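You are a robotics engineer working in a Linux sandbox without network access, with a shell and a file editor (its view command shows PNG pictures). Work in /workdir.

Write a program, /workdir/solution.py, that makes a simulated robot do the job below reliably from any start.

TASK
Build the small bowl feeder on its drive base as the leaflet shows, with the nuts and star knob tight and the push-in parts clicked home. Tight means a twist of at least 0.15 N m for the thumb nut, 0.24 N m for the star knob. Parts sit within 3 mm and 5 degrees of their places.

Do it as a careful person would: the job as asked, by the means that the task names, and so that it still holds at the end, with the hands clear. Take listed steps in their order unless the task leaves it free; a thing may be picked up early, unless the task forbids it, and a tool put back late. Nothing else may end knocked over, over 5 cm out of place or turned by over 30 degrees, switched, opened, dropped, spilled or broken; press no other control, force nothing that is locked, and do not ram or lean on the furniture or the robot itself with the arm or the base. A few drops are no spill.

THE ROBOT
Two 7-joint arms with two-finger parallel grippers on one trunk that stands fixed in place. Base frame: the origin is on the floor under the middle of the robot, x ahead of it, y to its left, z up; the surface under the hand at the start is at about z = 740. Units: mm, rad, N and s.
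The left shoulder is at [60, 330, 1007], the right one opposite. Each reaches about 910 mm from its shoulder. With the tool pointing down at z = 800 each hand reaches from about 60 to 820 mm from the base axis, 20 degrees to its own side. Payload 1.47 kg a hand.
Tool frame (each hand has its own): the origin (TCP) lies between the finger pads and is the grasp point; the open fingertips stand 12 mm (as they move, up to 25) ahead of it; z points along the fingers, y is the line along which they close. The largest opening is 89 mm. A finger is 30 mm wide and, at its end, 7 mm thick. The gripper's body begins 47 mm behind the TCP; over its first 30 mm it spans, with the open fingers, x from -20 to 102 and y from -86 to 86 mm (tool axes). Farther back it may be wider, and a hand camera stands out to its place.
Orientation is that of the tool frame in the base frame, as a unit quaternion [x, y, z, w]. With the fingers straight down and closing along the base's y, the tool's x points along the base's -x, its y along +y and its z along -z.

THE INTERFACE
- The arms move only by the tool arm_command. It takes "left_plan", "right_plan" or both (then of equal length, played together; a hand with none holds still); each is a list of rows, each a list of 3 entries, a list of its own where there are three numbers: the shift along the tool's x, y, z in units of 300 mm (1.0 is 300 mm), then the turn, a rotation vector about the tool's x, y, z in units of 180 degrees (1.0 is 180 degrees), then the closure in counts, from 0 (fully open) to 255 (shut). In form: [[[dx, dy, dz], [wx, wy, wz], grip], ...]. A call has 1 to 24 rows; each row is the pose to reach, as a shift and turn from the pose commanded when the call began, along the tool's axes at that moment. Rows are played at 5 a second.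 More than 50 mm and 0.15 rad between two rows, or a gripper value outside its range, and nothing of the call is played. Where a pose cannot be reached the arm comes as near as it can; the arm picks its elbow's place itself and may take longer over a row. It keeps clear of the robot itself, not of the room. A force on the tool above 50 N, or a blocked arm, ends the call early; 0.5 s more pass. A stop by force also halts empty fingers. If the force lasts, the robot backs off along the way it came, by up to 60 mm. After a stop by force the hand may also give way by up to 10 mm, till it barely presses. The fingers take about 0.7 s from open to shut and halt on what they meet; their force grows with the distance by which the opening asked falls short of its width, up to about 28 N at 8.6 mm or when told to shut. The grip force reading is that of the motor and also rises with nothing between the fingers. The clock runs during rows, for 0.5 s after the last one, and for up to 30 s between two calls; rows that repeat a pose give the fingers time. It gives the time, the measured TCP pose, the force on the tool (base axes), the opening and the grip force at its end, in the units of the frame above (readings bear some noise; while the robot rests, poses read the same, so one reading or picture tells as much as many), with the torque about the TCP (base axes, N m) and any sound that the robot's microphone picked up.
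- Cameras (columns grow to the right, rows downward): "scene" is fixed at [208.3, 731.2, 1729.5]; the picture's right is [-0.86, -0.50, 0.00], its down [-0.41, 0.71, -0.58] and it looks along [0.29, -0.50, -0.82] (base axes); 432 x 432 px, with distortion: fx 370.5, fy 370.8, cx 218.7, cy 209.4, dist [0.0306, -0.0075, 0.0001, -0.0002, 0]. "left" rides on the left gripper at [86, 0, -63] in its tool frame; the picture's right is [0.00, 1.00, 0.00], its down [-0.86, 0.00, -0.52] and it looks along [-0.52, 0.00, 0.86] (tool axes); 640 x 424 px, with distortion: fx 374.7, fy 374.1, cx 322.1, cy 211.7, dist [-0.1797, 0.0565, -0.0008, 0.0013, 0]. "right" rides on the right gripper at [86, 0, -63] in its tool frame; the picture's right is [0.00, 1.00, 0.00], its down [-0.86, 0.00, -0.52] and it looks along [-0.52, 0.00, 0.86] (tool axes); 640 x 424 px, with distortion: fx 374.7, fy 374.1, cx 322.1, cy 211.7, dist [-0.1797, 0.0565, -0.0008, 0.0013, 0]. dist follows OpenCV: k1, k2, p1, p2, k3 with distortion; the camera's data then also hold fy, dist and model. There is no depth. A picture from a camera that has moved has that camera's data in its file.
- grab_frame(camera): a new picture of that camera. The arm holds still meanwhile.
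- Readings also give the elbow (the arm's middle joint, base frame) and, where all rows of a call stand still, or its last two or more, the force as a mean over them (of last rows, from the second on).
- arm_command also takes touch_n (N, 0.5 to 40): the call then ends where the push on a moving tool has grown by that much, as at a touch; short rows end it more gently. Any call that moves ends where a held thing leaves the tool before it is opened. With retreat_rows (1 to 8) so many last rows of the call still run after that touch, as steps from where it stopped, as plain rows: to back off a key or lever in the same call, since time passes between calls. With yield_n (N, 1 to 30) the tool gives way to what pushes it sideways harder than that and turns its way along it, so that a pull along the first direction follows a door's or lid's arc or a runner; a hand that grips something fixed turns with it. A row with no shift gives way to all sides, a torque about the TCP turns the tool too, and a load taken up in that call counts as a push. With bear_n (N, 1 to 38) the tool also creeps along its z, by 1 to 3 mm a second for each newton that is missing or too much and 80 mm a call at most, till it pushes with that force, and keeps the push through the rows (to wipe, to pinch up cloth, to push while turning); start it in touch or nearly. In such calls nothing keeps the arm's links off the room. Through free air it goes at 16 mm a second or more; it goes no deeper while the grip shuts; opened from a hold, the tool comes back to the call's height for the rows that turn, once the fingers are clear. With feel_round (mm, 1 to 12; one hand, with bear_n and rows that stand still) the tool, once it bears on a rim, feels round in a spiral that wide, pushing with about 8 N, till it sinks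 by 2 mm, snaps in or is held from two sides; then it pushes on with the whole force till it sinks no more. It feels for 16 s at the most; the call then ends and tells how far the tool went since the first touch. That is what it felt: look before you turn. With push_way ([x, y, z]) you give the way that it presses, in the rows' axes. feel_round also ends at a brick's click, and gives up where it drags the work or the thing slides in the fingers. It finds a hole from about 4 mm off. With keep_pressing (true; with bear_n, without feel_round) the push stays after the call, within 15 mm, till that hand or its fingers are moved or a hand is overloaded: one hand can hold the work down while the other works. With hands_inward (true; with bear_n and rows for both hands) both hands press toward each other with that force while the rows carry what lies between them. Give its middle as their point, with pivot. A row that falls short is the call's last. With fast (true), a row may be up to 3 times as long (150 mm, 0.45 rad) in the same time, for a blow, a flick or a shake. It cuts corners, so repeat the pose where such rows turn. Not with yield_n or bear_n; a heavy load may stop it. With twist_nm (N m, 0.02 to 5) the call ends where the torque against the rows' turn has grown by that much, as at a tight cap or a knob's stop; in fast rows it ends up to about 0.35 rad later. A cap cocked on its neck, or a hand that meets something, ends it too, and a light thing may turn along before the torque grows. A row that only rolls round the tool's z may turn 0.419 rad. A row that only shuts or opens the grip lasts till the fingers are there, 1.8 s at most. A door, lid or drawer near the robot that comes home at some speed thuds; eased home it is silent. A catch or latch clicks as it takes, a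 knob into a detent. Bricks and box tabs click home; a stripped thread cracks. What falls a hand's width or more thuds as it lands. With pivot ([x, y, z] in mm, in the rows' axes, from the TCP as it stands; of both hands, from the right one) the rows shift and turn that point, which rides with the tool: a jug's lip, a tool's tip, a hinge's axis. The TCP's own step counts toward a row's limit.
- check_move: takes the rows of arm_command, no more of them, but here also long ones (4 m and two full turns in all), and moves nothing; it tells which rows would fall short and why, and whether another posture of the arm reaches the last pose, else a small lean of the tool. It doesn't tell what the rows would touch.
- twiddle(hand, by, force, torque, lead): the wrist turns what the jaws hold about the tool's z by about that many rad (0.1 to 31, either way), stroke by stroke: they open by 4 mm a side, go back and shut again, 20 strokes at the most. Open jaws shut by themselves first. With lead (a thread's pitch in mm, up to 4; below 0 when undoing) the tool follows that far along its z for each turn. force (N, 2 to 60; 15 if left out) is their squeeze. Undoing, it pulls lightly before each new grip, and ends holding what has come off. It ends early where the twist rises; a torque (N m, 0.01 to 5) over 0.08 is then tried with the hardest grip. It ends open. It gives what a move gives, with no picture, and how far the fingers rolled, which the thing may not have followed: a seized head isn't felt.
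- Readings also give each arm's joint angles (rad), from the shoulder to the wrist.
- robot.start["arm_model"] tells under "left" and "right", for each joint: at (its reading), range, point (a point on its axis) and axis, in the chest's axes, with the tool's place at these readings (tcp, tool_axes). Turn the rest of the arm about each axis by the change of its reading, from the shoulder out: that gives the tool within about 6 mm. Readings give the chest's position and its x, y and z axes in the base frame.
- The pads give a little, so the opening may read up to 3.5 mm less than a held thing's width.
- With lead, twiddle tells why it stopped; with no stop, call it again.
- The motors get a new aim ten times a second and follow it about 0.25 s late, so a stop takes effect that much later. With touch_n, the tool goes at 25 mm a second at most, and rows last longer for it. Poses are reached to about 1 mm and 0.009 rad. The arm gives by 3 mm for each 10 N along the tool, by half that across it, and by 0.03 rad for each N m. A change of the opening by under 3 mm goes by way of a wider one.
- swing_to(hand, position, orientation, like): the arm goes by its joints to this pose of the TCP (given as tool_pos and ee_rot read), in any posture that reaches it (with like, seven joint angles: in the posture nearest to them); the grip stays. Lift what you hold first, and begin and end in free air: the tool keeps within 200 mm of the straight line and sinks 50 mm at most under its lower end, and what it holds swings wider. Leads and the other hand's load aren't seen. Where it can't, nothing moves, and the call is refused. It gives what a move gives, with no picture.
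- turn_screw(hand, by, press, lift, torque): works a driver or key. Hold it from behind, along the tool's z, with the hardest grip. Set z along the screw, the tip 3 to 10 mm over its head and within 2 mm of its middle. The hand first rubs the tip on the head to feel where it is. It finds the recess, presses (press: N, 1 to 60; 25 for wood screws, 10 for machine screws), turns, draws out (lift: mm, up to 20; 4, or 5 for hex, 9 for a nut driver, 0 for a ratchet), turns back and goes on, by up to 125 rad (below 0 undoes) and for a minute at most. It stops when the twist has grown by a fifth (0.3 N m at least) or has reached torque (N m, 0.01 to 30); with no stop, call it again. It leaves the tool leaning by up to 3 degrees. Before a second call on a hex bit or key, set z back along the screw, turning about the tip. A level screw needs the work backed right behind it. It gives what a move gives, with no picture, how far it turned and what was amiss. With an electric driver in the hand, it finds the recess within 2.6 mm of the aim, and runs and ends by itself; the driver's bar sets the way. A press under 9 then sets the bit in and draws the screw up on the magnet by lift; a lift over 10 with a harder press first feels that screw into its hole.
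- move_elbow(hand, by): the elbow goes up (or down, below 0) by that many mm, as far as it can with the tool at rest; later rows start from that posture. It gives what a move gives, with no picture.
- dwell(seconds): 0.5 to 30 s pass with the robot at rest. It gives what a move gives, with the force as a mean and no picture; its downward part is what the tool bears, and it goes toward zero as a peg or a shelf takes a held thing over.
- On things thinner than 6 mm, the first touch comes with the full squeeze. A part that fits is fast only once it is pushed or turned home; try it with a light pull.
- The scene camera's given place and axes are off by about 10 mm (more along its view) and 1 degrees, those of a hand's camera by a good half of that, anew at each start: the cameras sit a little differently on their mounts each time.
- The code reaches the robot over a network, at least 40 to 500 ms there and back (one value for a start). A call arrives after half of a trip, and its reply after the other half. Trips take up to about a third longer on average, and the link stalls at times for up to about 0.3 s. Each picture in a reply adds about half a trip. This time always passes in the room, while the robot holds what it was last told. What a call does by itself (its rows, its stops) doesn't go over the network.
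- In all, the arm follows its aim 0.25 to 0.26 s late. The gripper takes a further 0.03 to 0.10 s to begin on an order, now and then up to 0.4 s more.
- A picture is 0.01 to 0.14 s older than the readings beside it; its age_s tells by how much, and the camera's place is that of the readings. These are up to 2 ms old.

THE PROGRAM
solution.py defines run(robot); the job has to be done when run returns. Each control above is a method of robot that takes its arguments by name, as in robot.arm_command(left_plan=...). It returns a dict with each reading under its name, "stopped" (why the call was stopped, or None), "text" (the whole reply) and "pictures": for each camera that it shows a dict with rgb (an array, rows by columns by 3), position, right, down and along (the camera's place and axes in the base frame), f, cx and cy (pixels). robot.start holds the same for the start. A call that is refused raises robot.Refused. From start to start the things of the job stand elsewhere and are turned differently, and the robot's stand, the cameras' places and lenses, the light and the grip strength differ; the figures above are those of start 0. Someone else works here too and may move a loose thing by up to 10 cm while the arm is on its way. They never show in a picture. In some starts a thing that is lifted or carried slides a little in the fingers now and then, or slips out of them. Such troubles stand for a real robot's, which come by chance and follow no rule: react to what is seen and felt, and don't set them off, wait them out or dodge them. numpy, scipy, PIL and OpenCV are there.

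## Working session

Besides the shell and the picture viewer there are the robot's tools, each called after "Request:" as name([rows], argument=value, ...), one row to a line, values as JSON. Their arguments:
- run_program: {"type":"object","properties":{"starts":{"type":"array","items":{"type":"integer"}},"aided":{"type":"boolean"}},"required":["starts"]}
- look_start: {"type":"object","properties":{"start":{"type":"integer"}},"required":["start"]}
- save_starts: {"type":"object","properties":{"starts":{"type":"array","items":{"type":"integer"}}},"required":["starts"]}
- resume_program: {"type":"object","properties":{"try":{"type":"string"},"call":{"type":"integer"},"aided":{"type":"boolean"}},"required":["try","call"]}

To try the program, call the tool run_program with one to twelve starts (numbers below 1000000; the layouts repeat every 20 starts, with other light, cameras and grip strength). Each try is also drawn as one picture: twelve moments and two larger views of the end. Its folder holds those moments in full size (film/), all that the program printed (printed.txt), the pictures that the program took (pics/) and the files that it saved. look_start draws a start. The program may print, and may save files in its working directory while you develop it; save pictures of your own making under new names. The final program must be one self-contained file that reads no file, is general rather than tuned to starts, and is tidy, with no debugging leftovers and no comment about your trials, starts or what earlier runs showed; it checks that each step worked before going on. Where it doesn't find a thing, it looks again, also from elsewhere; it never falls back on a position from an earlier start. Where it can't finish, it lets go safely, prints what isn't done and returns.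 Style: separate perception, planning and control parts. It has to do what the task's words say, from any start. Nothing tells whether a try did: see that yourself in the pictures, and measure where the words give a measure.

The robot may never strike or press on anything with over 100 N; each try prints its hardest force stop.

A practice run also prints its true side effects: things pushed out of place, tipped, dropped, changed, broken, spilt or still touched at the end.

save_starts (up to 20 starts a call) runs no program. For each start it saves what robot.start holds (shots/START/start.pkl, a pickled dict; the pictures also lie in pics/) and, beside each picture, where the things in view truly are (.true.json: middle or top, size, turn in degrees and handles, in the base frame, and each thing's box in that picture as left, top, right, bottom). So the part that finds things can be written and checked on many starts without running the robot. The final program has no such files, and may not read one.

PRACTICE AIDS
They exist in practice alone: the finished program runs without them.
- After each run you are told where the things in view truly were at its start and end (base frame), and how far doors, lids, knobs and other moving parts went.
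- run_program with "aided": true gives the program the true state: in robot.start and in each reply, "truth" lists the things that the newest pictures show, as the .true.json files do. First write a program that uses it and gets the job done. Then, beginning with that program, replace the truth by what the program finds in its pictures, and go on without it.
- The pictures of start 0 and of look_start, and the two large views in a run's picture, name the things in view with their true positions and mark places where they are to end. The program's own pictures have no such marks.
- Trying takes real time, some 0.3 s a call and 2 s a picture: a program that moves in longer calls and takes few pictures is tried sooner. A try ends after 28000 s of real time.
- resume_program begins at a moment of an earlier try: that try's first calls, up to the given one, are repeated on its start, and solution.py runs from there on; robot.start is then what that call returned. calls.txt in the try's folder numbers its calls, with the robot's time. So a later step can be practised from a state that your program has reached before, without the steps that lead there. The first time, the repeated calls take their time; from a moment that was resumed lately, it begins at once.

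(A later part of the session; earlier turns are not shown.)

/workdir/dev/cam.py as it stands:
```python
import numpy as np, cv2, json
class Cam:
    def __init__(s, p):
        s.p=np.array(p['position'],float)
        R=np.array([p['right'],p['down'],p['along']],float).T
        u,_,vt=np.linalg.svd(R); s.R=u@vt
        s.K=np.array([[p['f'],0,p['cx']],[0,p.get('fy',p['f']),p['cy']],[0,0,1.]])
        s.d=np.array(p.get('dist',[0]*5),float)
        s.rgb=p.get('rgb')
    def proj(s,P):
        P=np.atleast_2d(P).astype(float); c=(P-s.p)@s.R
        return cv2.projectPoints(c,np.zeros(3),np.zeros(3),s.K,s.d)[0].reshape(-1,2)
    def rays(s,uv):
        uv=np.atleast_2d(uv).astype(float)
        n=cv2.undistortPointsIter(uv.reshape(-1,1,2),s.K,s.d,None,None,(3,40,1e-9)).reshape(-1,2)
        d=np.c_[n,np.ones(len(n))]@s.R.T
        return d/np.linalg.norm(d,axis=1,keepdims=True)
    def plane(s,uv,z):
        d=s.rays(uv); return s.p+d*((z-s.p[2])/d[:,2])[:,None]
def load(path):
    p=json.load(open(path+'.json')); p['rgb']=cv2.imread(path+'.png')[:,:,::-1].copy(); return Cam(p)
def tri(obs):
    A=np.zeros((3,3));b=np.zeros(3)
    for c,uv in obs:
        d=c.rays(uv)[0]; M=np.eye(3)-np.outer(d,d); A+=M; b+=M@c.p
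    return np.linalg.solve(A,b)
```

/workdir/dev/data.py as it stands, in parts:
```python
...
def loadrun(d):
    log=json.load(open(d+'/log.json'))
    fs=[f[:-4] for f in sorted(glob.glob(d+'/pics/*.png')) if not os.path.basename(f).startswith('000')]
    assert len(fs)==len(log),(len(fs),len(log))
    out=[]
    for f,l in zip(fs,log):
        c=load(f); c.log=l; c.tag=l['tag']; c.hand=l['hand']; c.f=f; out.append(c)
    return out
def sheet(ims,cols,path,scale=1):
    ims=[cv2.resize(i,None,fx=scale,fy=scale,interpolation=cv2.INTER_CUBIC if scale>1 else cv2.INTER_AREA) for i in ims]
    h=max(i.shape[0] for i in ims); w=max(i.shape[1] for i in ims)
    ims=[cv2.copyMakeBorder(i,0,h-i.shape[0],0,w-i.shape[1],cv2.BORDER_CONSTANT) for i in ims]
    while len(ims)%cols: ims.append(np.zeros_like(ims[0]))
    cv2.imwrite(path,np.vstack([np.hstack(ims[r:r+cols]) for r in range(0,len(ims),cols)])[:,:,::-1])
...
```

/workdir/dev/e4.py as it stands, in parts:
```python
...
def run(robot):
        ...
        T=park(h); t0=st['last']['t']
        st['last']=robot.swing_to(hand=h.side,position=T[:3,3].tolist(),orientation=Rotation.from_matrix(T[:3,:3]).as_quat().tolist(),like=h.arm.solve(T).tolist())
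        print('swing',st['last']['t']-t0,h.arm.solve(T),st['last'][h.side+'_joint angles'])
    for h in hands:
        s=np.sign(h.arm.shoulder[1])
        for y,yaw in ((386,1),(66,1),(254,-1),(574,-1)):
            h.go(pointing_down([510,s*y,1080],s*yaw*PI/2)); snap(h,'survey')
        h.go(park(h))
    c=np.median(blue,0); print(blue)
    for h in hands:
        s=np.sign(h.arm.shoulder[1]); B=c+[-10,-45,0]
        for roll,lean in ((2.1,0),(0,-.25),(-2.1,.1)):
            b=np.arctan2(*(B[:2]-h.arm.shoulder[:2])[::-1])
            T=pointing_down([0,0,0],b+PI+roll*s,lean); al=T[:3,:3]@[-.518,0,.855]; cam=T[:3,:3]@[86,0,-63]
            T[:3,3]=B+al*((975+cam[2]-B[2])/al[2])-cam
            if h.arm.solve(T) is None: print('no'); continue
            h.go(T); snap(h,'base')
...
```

View /workdir/runs/006_start1/film.png

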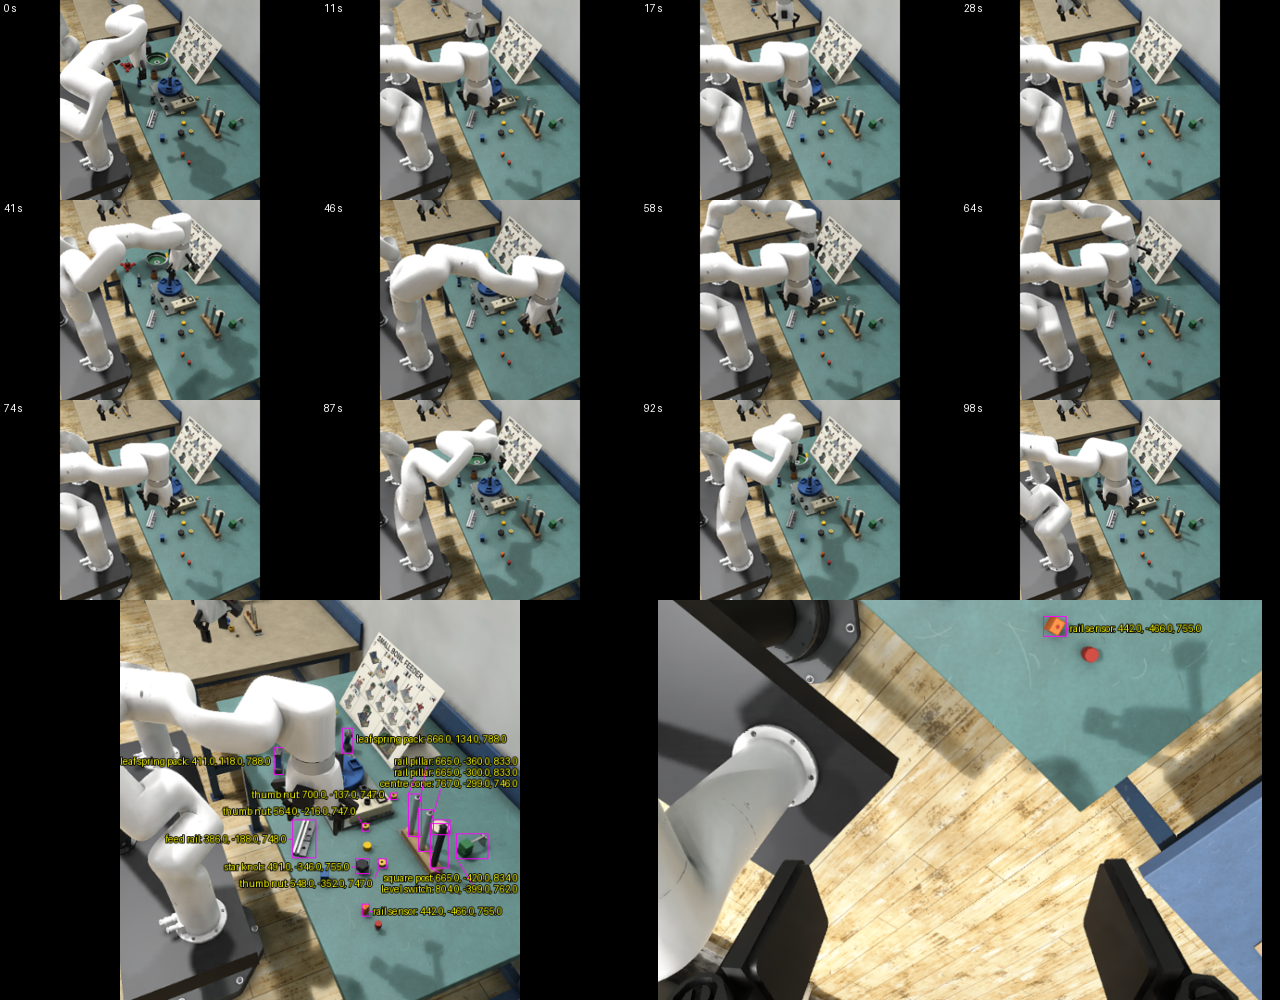

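```bash
cd /workdir && python -c "
import sys; sys.path.insert(0,'dev')
from data import *
C=loadrun('runs/006_start1')
sheet([c.rgb for c in C[:8]],2,'v/a.png',1)
sheet([c.rgb for c in C[8:]],2,'v/b.png',1)
"; cat runs/006_start1/pics/005_left.json; cat runs/006_start1/calls.txt | head -20
```

```text
{"position": [509.8, 299.6, 1142.7], "right": [-1.0, -0.001, -0.0025], "down": [-0.0022, 0.8567, 0.5159], "along": [0.0017, 0.5159, -0.8567], "f": 374.7, "cx": 322.1, "cy": 211.7, "fy": 374.1, "dist": [-0.1797, 0.0565, -0.0008, 0.0013, 0], "model": "radial", "age_s": 0.131}1 2.5 s swing_to
2 5.1 s swing_to
3 7.9 s arm_command
4 8.1 s grab_frame
5 11.2 s arm_command
6 11.4 s grab_frame
7 16.7 s arm_command
8 18.6 s arm_command
9 18.9 s grab_frame
10 22.0 s arm_command
11 22.2 s grab_frame
12 27.5 s arm_command
13 28.6 s arm_command
14 31.4 s arm_command
15 31.6 s grab_frame
16 34.8 s arm_command
17 35.2 s grab_frame
18 40.5 s arm_command
19 42.4 s arm_command
20 42.7 s grab_frame
```

View /workdir/v/a.png

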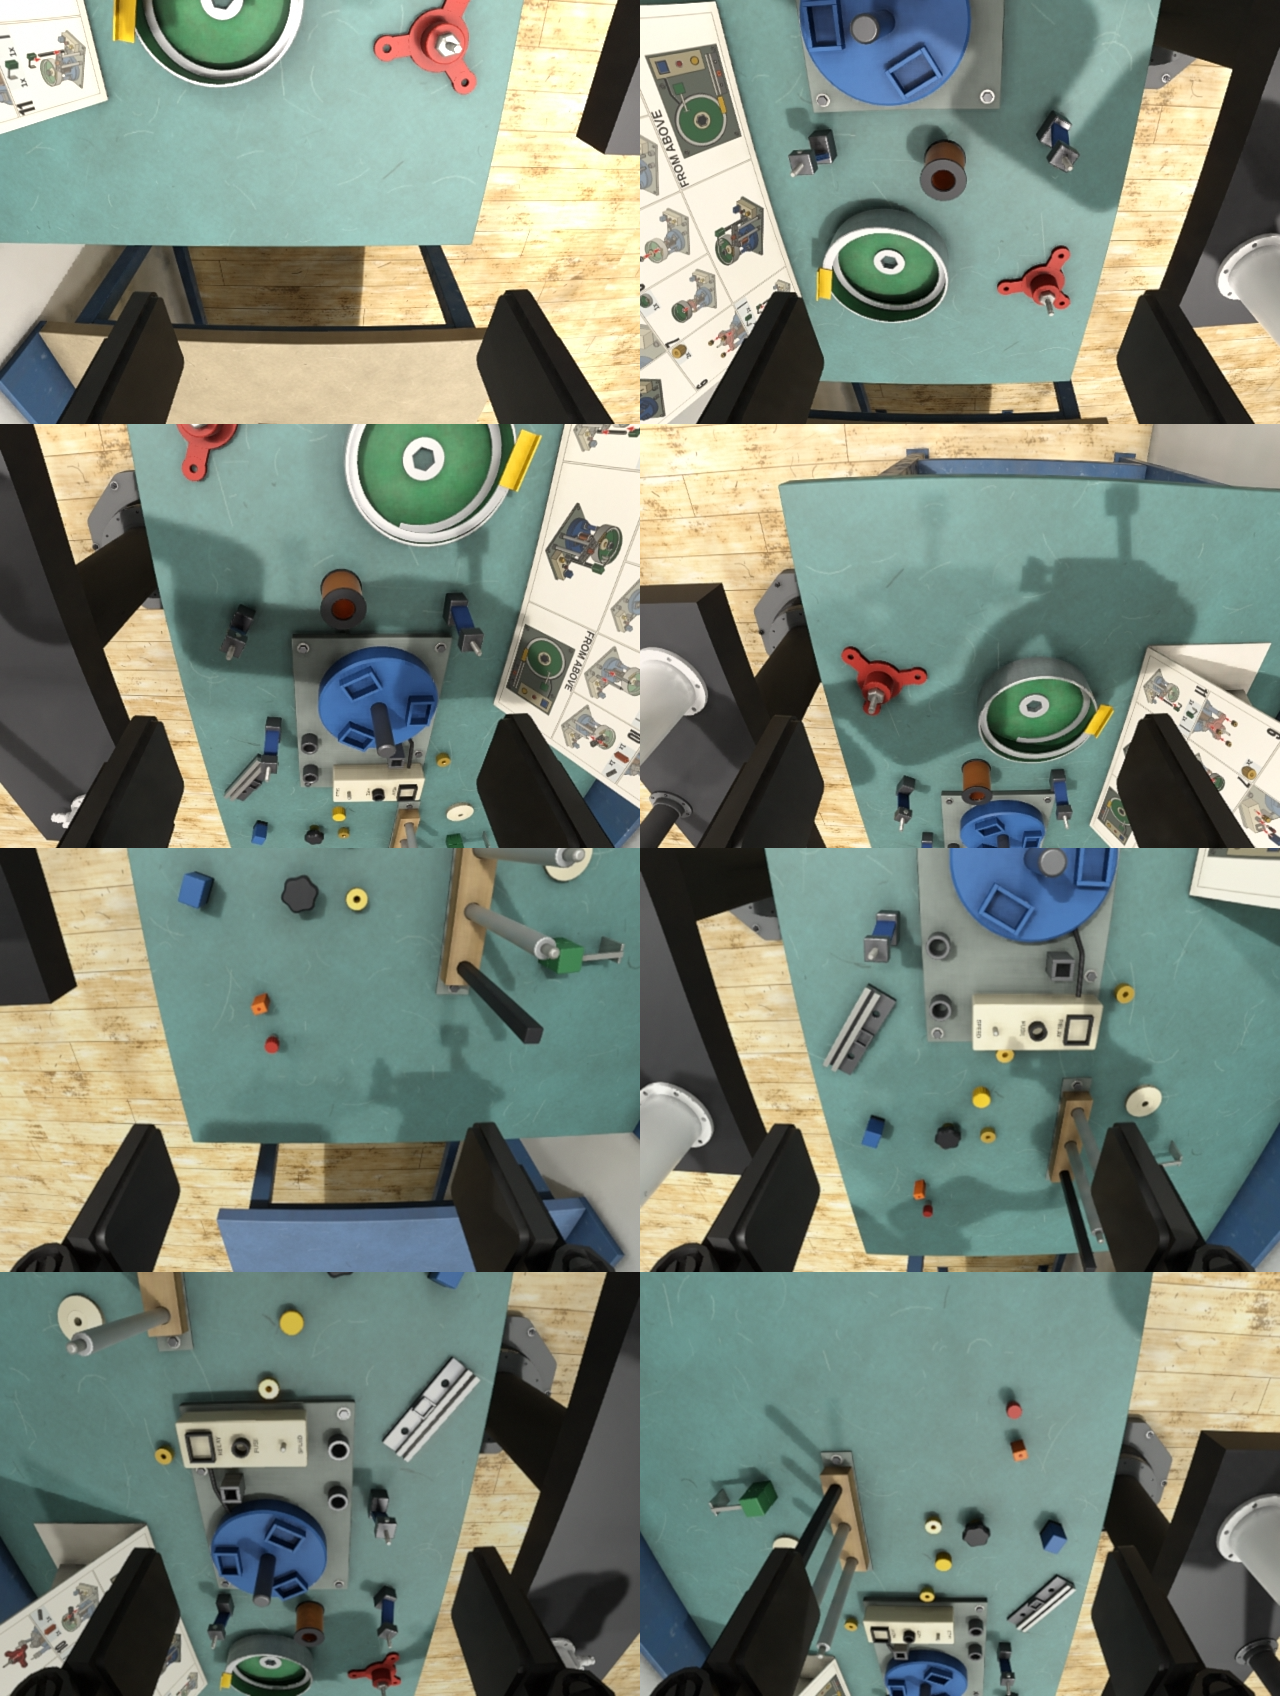

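View /workdir/v/b.png

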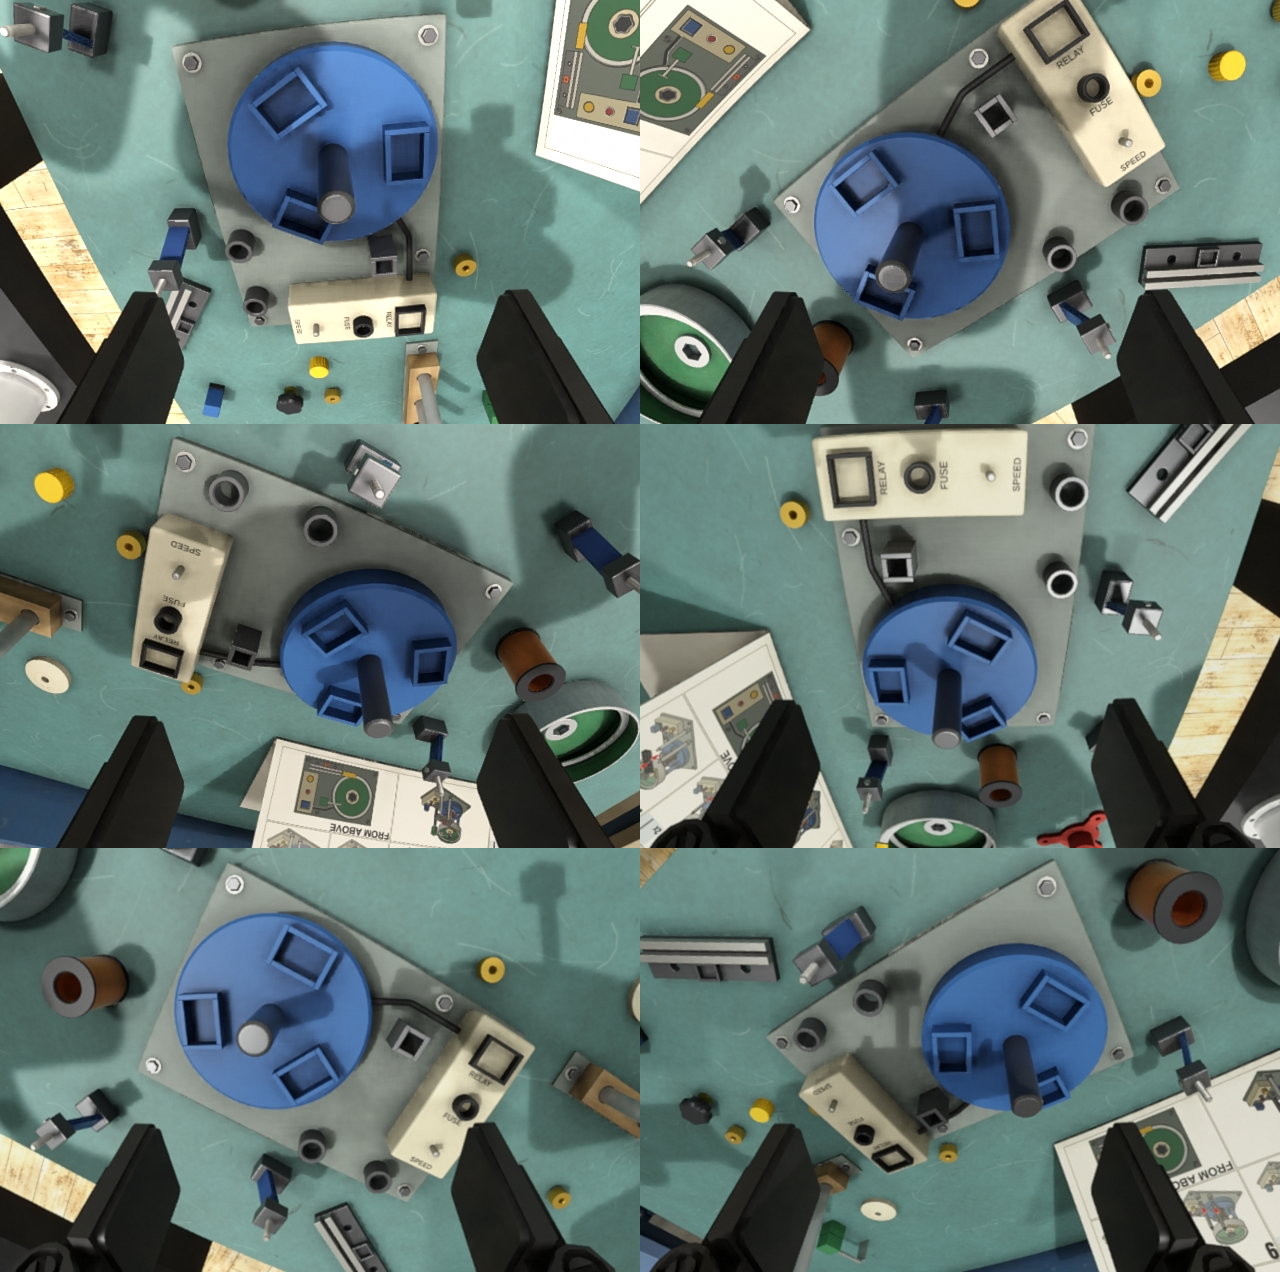

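```bash
cd /workdir && sed -i "s/^        print(s.side,T\[:3,3\].round().*$/        pass/; s/^        print('swing'.*$//; s/; print(blue)//" dev/e4.py && cat > dev/build.py <<'E'
import glob,sys
text=''
for f in sorted(glob.glob('/workdir/src/*.py'))+sys.argv[1:]:
    text+=open(f).read().strip('\n')+'\n\n\n'
open('/workdir/solution.py','w').write(text.rstrip('\n')+'\n')
compile(text,'solution.py','exec'); print(text.count('\n'),'lines')
E
python dev/build.py dev/e4.py; grep -n print solution.py
```

```text
475 lines
470:            if h.arm.solve(T) is None: print('no'); continue
```

Request:
run_program(starts=[0,2,3,5,9,12], aided=true)

```text
start 0: the program ran to its end; ended at 93 s after 40 calls; force stops 0; side effects: none; picture: runs/007_start0/film.png
truly, at the start (base frame, mm): magnet coil middle [709.0, 15.0, 768.0], turned -93.0 degrees; leaf spring pack middle [354.0, -2.0, 788.0], turned 6.0 degrees; leaf spring pack middle [633.0, 300.0, 788.0], turned 56.0 degrees; leaf spring pack middle [340.0, 341.0, 788.0], turned -75.0 degrees; armature plate middle [313.0, 169.0, 773.0], turned 36.0 degrees; feeder bowl middle [526.0, 537.0, 767.0], turned 133.0 degrees; centre cone middle [488.0, -96.0, 746.0], turned 180.0 degrees; feed rail middle [573.0, -373.0, 748.0], turned -173.0 degrees; square post middle [615.0, -270.0, 834.0], turned -90.0 degrees; level switch middle [351.0, -368.0, 762.0], turned 97.0 degrees; thumb nut middle [664.0, 102.0, 747.0], turned -98.0 degrees; thumb nut middle [453.0, -406.0, 747.0], turned -87.0 degrees; thumb nut middle [549.0, -109.0, 747.0], turned 70.0 degrees; star knob middle [773.0, -124.0, 755.0], turned 33.0 degrees; rail pillar middle [615.0, -150.0, 833.0], turned -90.0 degrees;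 rail pillar middle [615.0, -210.0, 833.0], turned -90.0 degrees
truly, at the end (base frame, mm): magnet coil middle [709.0, 15.0, 768.0], turned -93.0 degrees; leaf spring pack middle [354.0, -2.0, 788.0], turned 6.0 degrees; leaf spring pack middle [633.0, 300.0, 788.0], turned 56.0 degrees; leaf spring pack middle [340.0, 341.0, 788.0], turned -75.0 degrees; armature plate middle [313.0, 169.0, 773.0], turned 36.0 degrees; feeder bowl middle [526.0, 537.0, 767.0], turned 133.0 degrees; centre cone middle [488.0, -96.0, 746.0], turned 180.0 degrees; feed rail middle [573.0, -373.0, 748.0], turned -173.0 degrees; square post middle [615.0, -270.0, 834.0], turned -90.0 degrees; level switch middle [351.0, -368.0, 762.0], turned 97.0 degrees; thumb nut middle [664.0, 102.0, 747.0], turned -98.0 degrees; thumb nut middle [453.0, -406.0, 747.0], turned -87.0 degrees; thumb nut middle [549.0, -109.0, 747.0], turned 70.0 degrees; star knob middle [773.0, -124.0, 755.0], turned 33.0 degrees; rail pillar middle [615.0, -150.0, 833.0], turned -90.0 degrees; rail pillar middle [615.0, -210.0, 833.0], turned -90.0 degrees

start 2: the program ran to its end; ended at 97 s after 41 calls; force stops 0; side effects: none; picture: runs/007_start2/film.png
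truly, at the start (base frame, mm): magnet coil middle [558.0, 214.0, 768.0], turned -38.0 degrees; leaf spring pack middle [263.0, 256.0, 788.0], turned -117.0 degrees; leaf spring pack middle [290.0, 69.0, 788.0], turned -165.0 degrees; leaf spring pack middle [371.0, 221.0, 788.0], turned -162.0 degrees; armature plate middle [307.0, 391.0, 773.0], turned -114.0 degrees; feeder bowl middle [524.0, 364.0, 767.0], turned 109.0 degrees; centre cone middle [283.0, -411.0, 746.0], turned -11.0 degrees; feed rail middle [437.0, -358.0, 748.0], turned 47.0 degrees; square post middle [565.0, -370.0, 834.0], turned -90.0 degrees; level switch middle [444.0, -230.0, 762.0], turned -63.0 degrees; thumb nut middle [313.0, -123.0, 747.0], turned 92.0 degrees; thumb nut middle [311.0, -194.0, 747.0], turned -133.0 degrees; thumb nut middle [698.0, -143.0, 747.0], turned -176.0 degrees; star knob middle [301.0, -494.0, 755.0], turned 55.0 degrees; rail pillar middle [565.0, -250.0, 833.0], turned -90.0 degrees; rail pillar middle [565.0, -310.0, 833.0], turned -90.0 degrees
truly, at the end (base frame, mm): magnet coil middle [558.0, 214.0, 768.0], turned -38.0 degrees; leaf spring pack middle [263.0, 256.0, 788.0], turned -117.0 degrees; leaf spring pack middle [290.0, 69.0, 788.0], turned -165.0 degrees; leaf spring pack middle [371.0, 221.0, 788.0], turned -162.0 degrees; armature plate middle [307.0, 391.0, 773.0], turned -114.0 degrees; feeder bowl middle [524.0, 364.0, 767.0], turned 109.0 degrees; centre cone middle [283.0, -411.0, 746.0], turned -11.0 degrees; feed rail middle [437.0, -358.0, 748.0], turned 47.0 degrees; square post middle [565.0, -370.0, 834.0], turned -90.0 degrees; level switch middle [444.0, -230.0, 762.0], turned -63.0 degrees; thumb nut middle [313.0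, -123.0, 747.0], turned 92.0 degrees; thumb nut middle [311.0, -194.0, 747.0], turned -133.0 degrees; thumb nut middle [698.0, -143.0, 747.0], turned -176.0 degrees; star knob middle [301.0, -494.0, 755.0], turned 55.0 degrees; rail pillar middle [565.0, -250.0, 833.0], turned -90.0 degrees; rail pillar middle [565.0, -310.0, 833.0], turned -90.0 degrees

start 3: the program ran to its end; ended at 90 s after 40 calls; force stops 0; side effects: none; picture: runs/007_start3/film.png
truly, at the start (base frame, mm): magnet coil middle [585.0, 310.0, 768.0], turned -98.0 degrees; leaf spring pack middle [457.0, 327.0, 788.0], turned -87.0 degrees; leaf spring pack middle [359.0, 262.0, 788.0], turned -79.0 degrees; leaf spring pack middle [684.0, 159.0, 788.0], turned -18.0 degrees; armature plate middle [342.0, 473.0, 773.0], turned 58.0 degrees; feeder bowl middle [538.0, 492.0, 767.0], turned 73.0 degrees; centre cone middle [727.0, -308.0, 746.0], turned 52.0 degrees; feed rail middle [419.0, -440.0, 748.0], turned -4.0 degrees; square post middle [615.0, -270.0, 834.0], turned -90.0 degrees; level switch middle [333.0, 137.0, 762.0], turned -26.0 degrees; thumb nut middle [531.0, -331.0, 747.0], turned 49.0 degrees; thumb nut middle [461.0, -83.0, 747.0], turned 96.0 degrees; thumb nut middle [374.0, -41.0, 747.0], turned 37.0 degrees; star knob middle [405.0, -194.0, 755.0], turned -177.0 degrees; rail pillar middle [615.0, -150.0, 833.0], turned -90.0 degrees; rail pillar middle [615.0, -210.0, 833.0], turned -90.0 degrees
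truly, at the end (base frame, mm): magnet coil middle [585.0, 310.0, 768.0], turned -98.0 degrees; leaf spring pack middle [457.0, 327.0, 788.0], turned -87.0 degrees; leaf spring pack middle [359.0, 262.0, 788.0], turned -79.0 degrees; leaf spring pack middle [684.0, 159.0, 788.0], turned -18.0 degrees; armature plate middle [342.0, 473.0, 773.0], turned 58.0 degrees; feeder bowl middle [538.0, 492.0, 767.0], turned 73.0 degrees; feed rail middle [419.0, -440.0, 748.0], turned -4.0 degrees; level switch middle [333.0, 137.0, 762.0], turned -26.0 degrees; thumb nut middle [461.0, -83.0, 747.0], turned 96.0 degrees; thumb nut middle [374.0, -41.0, 747.0], turned 37.0 degrees; star knob middle [405.0, -194.0, 755.0], turned -177.0 degrees; rail pillar middle [615.0, -150.0, 833.0], turned -90.0 degrees; plug-in relay middle [727.0, -99.0, 758.0], turned -127.0 degrees; fuse carrier middle [713.0, -150.0, 753.0], turned -105.0 degrees

start 5: the program ran to its end; ended at 90 s after 40 calls; force stops 0; side effects: none; picture: runs/007_start5/film.png
truly, at the start (base frame, mm): magnet coil middle [459.0, 240.0, 768.0], turned 173.0 degrees; leaf spring pack middle [633.0, 165.0, 788.0], turned -168.0 degrees; leaf spring pack middle [249.0, 302.0, 788.0], turned 57.0 degrees; leaf spring pack middle [298.0, 194.0, 788.0], turned 5.0 degrees; armature plate middle [351.0, 516.0, 773.0], turned 5.0 degrees; feeder bowl middle [544.0, 447.0, 767.0], turned -117.0 degrees; centre cone middle [285.0, -56.0, 746.0], turned -147.0 degrees; feed rail middle [776.0, -137.0, 748.0], turned 85.0 degrees; square post middle [565.0, -320.0, 834.0], turned -90.0 degrees; level switch middle [338.0, -287.0, 762.0], turned -86.0 degrees; thumb nut middle [480.0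, -222.0, 747.0], turned -96.0 degrees; thumb nut middle [400.0, -442.0, 747.0], turned 11.0 degrees; thumb nut middle [265.0, -239.0, 747.0], turned 133.0 degrees; star knob middle [311.0, -456.0, 755.0], turned 46.0 degrees; rail pillar middle [565.0, -200.0, 833.0], turned -90.0 degrees; rail pillar middle [565.0, -260.0, 833.0], turned -90.0 degrees
truly, at the end (base frame, mm): magnet coil middle [459.0, 240.0, 768.0], turned 173.0 degrees; leaf spring pack middle [633.0, 165.0, 788.0], turned -168.0 degrees; leaf spring pack middle [249.0, 302.0, 788.0], turned 57.0 degrees; leaf spring pack middle [298.0, 194.0, 788.0], turned 5.0 degrees; armature plate middle [351.0, 516.0, 773.0], turned 5.0 degrees; feeder bowl middle [544.0, 447.0, 767.0], turned -117.0 degrees; centre cone middle [285.0, -56.0, 746.0], turned -147.0 degrees; feed rail middle [776.0, -137.0, 748.0], turned 85.0 degrees; level switch middle [338.0, -287.0, 762.0], turned -86.0 degrees; thumb nut middle [480.0, -222.0, 747.0], turned -96.0 degrees; thumb nut middle [400.0, -442.0, 747.0], turned 11.0 degrees; thumb nut middle [265.0, -239.0, 747.0], turned 133.0 degrees; star knob middle [311.0, -456.0, 755.0], turned 46.0 degrees; rail pillar middle [565.0, -200.0, 833.0], turned -90.0 degrees; rail sensor middle [391.0, -116.0, 755.0], turned -46.0 degrees; plug-in relay middle [354.0, -392.0, 758.0], turned -94.0 degrees

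start 9: the program ran to its end; ended at 96 s after 40 calls; force stops 0; side effects: none; picture: runs/007_start9/film.png
truly, at the start (base frame, mm): magnet coil middle [524.0, 148.0, 768.0], turned -31.0 degrees; leaf spring pack middle [349.0, 149.0, 788.0], turned 173.0 degrees; leaf spring pack middle [324.0, 3.0, 788.0], turned 80.0 degrees; leaf spring pack middle [427.0, 88.0, 788.0], turned 170.0 degrees; armature plate middle [338.0, 328.0, 773.0], turned 60.0 degrees; feeder bowl middle [551.0, 369.0, 767.0], turned 173.0 degrees; centre cone middle [626.0, -271.0, 746.0], turned -122.0 degrees; feed rail middle [381.0, -489.0, 748.0], turned 162.0 degrees; square post middle [565.0, -470.0, 834.0], turned -90.0 degrees; level switch middle [414.0, -306.0, 762.0], turned -57.0 degrees; thumb nut middle [697.0, -377.0, 747.0], turned -2.0 degrees; thumb nut middle [327.0, -572.0, 747.0], turned 148.0 degrees; thumb nut middle [600.0, -392.0, 747.0], turned 77.0 degrees; star knob middle [283.0, -270.0, 755.0], turned 62.0 degrees; rail pillar middle [565.0, -350.0, 833.0], turned -90.0 degrees; rail pillar middle [565.0, -410.0, 833.0], turned -90.0 degrees
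truly, at the end (base frame, mm): magnet coil middle [524.0, 148.0, 768.0], turned -31.0 degrees; leaf spring pack middle [349.0, 149.0, 788.0], turned 173.0 degrees; leaf spring pack middle [324.0, 3.0, 788.0], turned 80.0 degrees; leaf spring pack middle [427.0, 88.0, 788.0], turned 170.0 degrees; armature plate middle [338.0, 328.0, 773.0], turned 60.0 degrees; feeder bowl middle [551.0, 369.0, 767.0], turned 173.0 degrees; centre cone middle [626.0, -271.0, 746.0], turned -122.0 degrees; feed rail middle [381.0, -489.0, 748.0], turned 162.0 degrees; square post middle [565.0, -470.0, 834.0], turned -90.0 degrees; level switch middle [414.0, -306.0, 762.0], turned -57.0 degrees; thumb nut middle [697.0, -377.0, 747.0], turned -2.0 degrees; thumb nut middle [327.0, -572.0, 747.0], turned 148.0 degrees; thumb nut middle [600.0, -392.0, 747.0], turned 77.0 degrees; star knob middle [283.0, -270.0, 755.0], turned 62.0 degrees; rail pillar middle [565.0, -350.0, 833.0], turned -90.0 degrees; rail pillar middle [565.0, -410.0, 833.0], turned -90.0 degrees

start 12: the program ran to its end; ended at 91 s after 40 calls; force stops 0; side effects: none; picture: runs/007_start12/film.png
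truly, at the start (base frame, mm): magnet coil middle [598.0, 145.0, 768.0], turned 94.0 degrees; leaf spring pack middle [536.0, 81.0, 788.0], turned 84.0 degrees; leaf spring pack middle [485.0, 135.0, 788.0], turned -118.0 degrees; leaf spring pack middle [295.0, 28.0, 788.0], turned 28.0 degrees; armature plate middle [304.0, 253.0, 773.0], turned -24.0 degrees; feeder bowl middle [535.0, 303.0, 767.0], turned -40.0 degrees; centre cone middle [509.0, -555.0, 746.0], turned -133.0 degrees; feed rail middle [480.0, -386.0, 748.0], turned -88.0 degrees; square post middle [565.0, -470.0, 834.0], turned -90.0 degrees; level switch middle [663.0, -460.0, 762.0], turned -81.0 degrees; thumb nut middle [329.0, -181.0, 747.0], turned 132.0 degrees; thumb nut middle [612.0, -176.0, 747.0], turned -138.0 degrees; thumb nut middle [370.0, -403.0, 747.0], turned 80.0 degrees; star knob middle [388.0, -456.0, 755.0], turned -157.0 degrees; rail pillar middle [565.0, -350.0, 833.0], turned -90.0 degrees; rail pillar middle [565.0, -410.0, 833.0], turned -90.0 degrees
truly, at the end (base frame, mm): magnet coil middle [598.0, 145.0, 768.0], turned 94.0 degrees; leaf spring pack middle [536.0, 81.0, 788.0], turned 84.0 degrees; leaf spring pack middle [485.0, 135.0, 788.0], turned -118.0 degrees; leaf spring pack middle [295.0, 28.0, 788.0], turned 28.0 degrees; armature plate middle [304.0, 253.0, 773.0], turned -24.0 degrees; feeder bowl middle [535.0, 303.0, 767.0], turned -40.0 degrees; centre cone middle [509.0, -555.0, 746.0], turned -133.0 degrees; feed rail middle [480.0, -386.0, 748.0], turned -88.0 degrees; square post middle [565.0, -470.0, 834.0], turned -90.0 degrees; level switch middle [663.0, -460.0, 762.0], turned -81.0 degrees; thumb nut middle [329.0, -181.0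, 747.0], turned 132.0 degrees; thumb nut middle [612.0, -176.0, 747.0], turned -138.0 degrees; thumb nut middle [370.0, -403.0, 747.0], turned 80.0 degrees; star knob middle [388.0, -456.0, 755.0], turned -157.0 degrees; rail pillar middle [565.0, -350.0, 833.0], turned -90.0 degrees; rail pillar middle [565.0, -410.0, 833.0], turned -90.0 degrees
```

```bash
ls /workdir/runs
```

```text
002_start0
003_start0
004_start0
005_start9
006_start1
007_start0
007_start12
007_start2
007_start3
007_start5
007_start9
```

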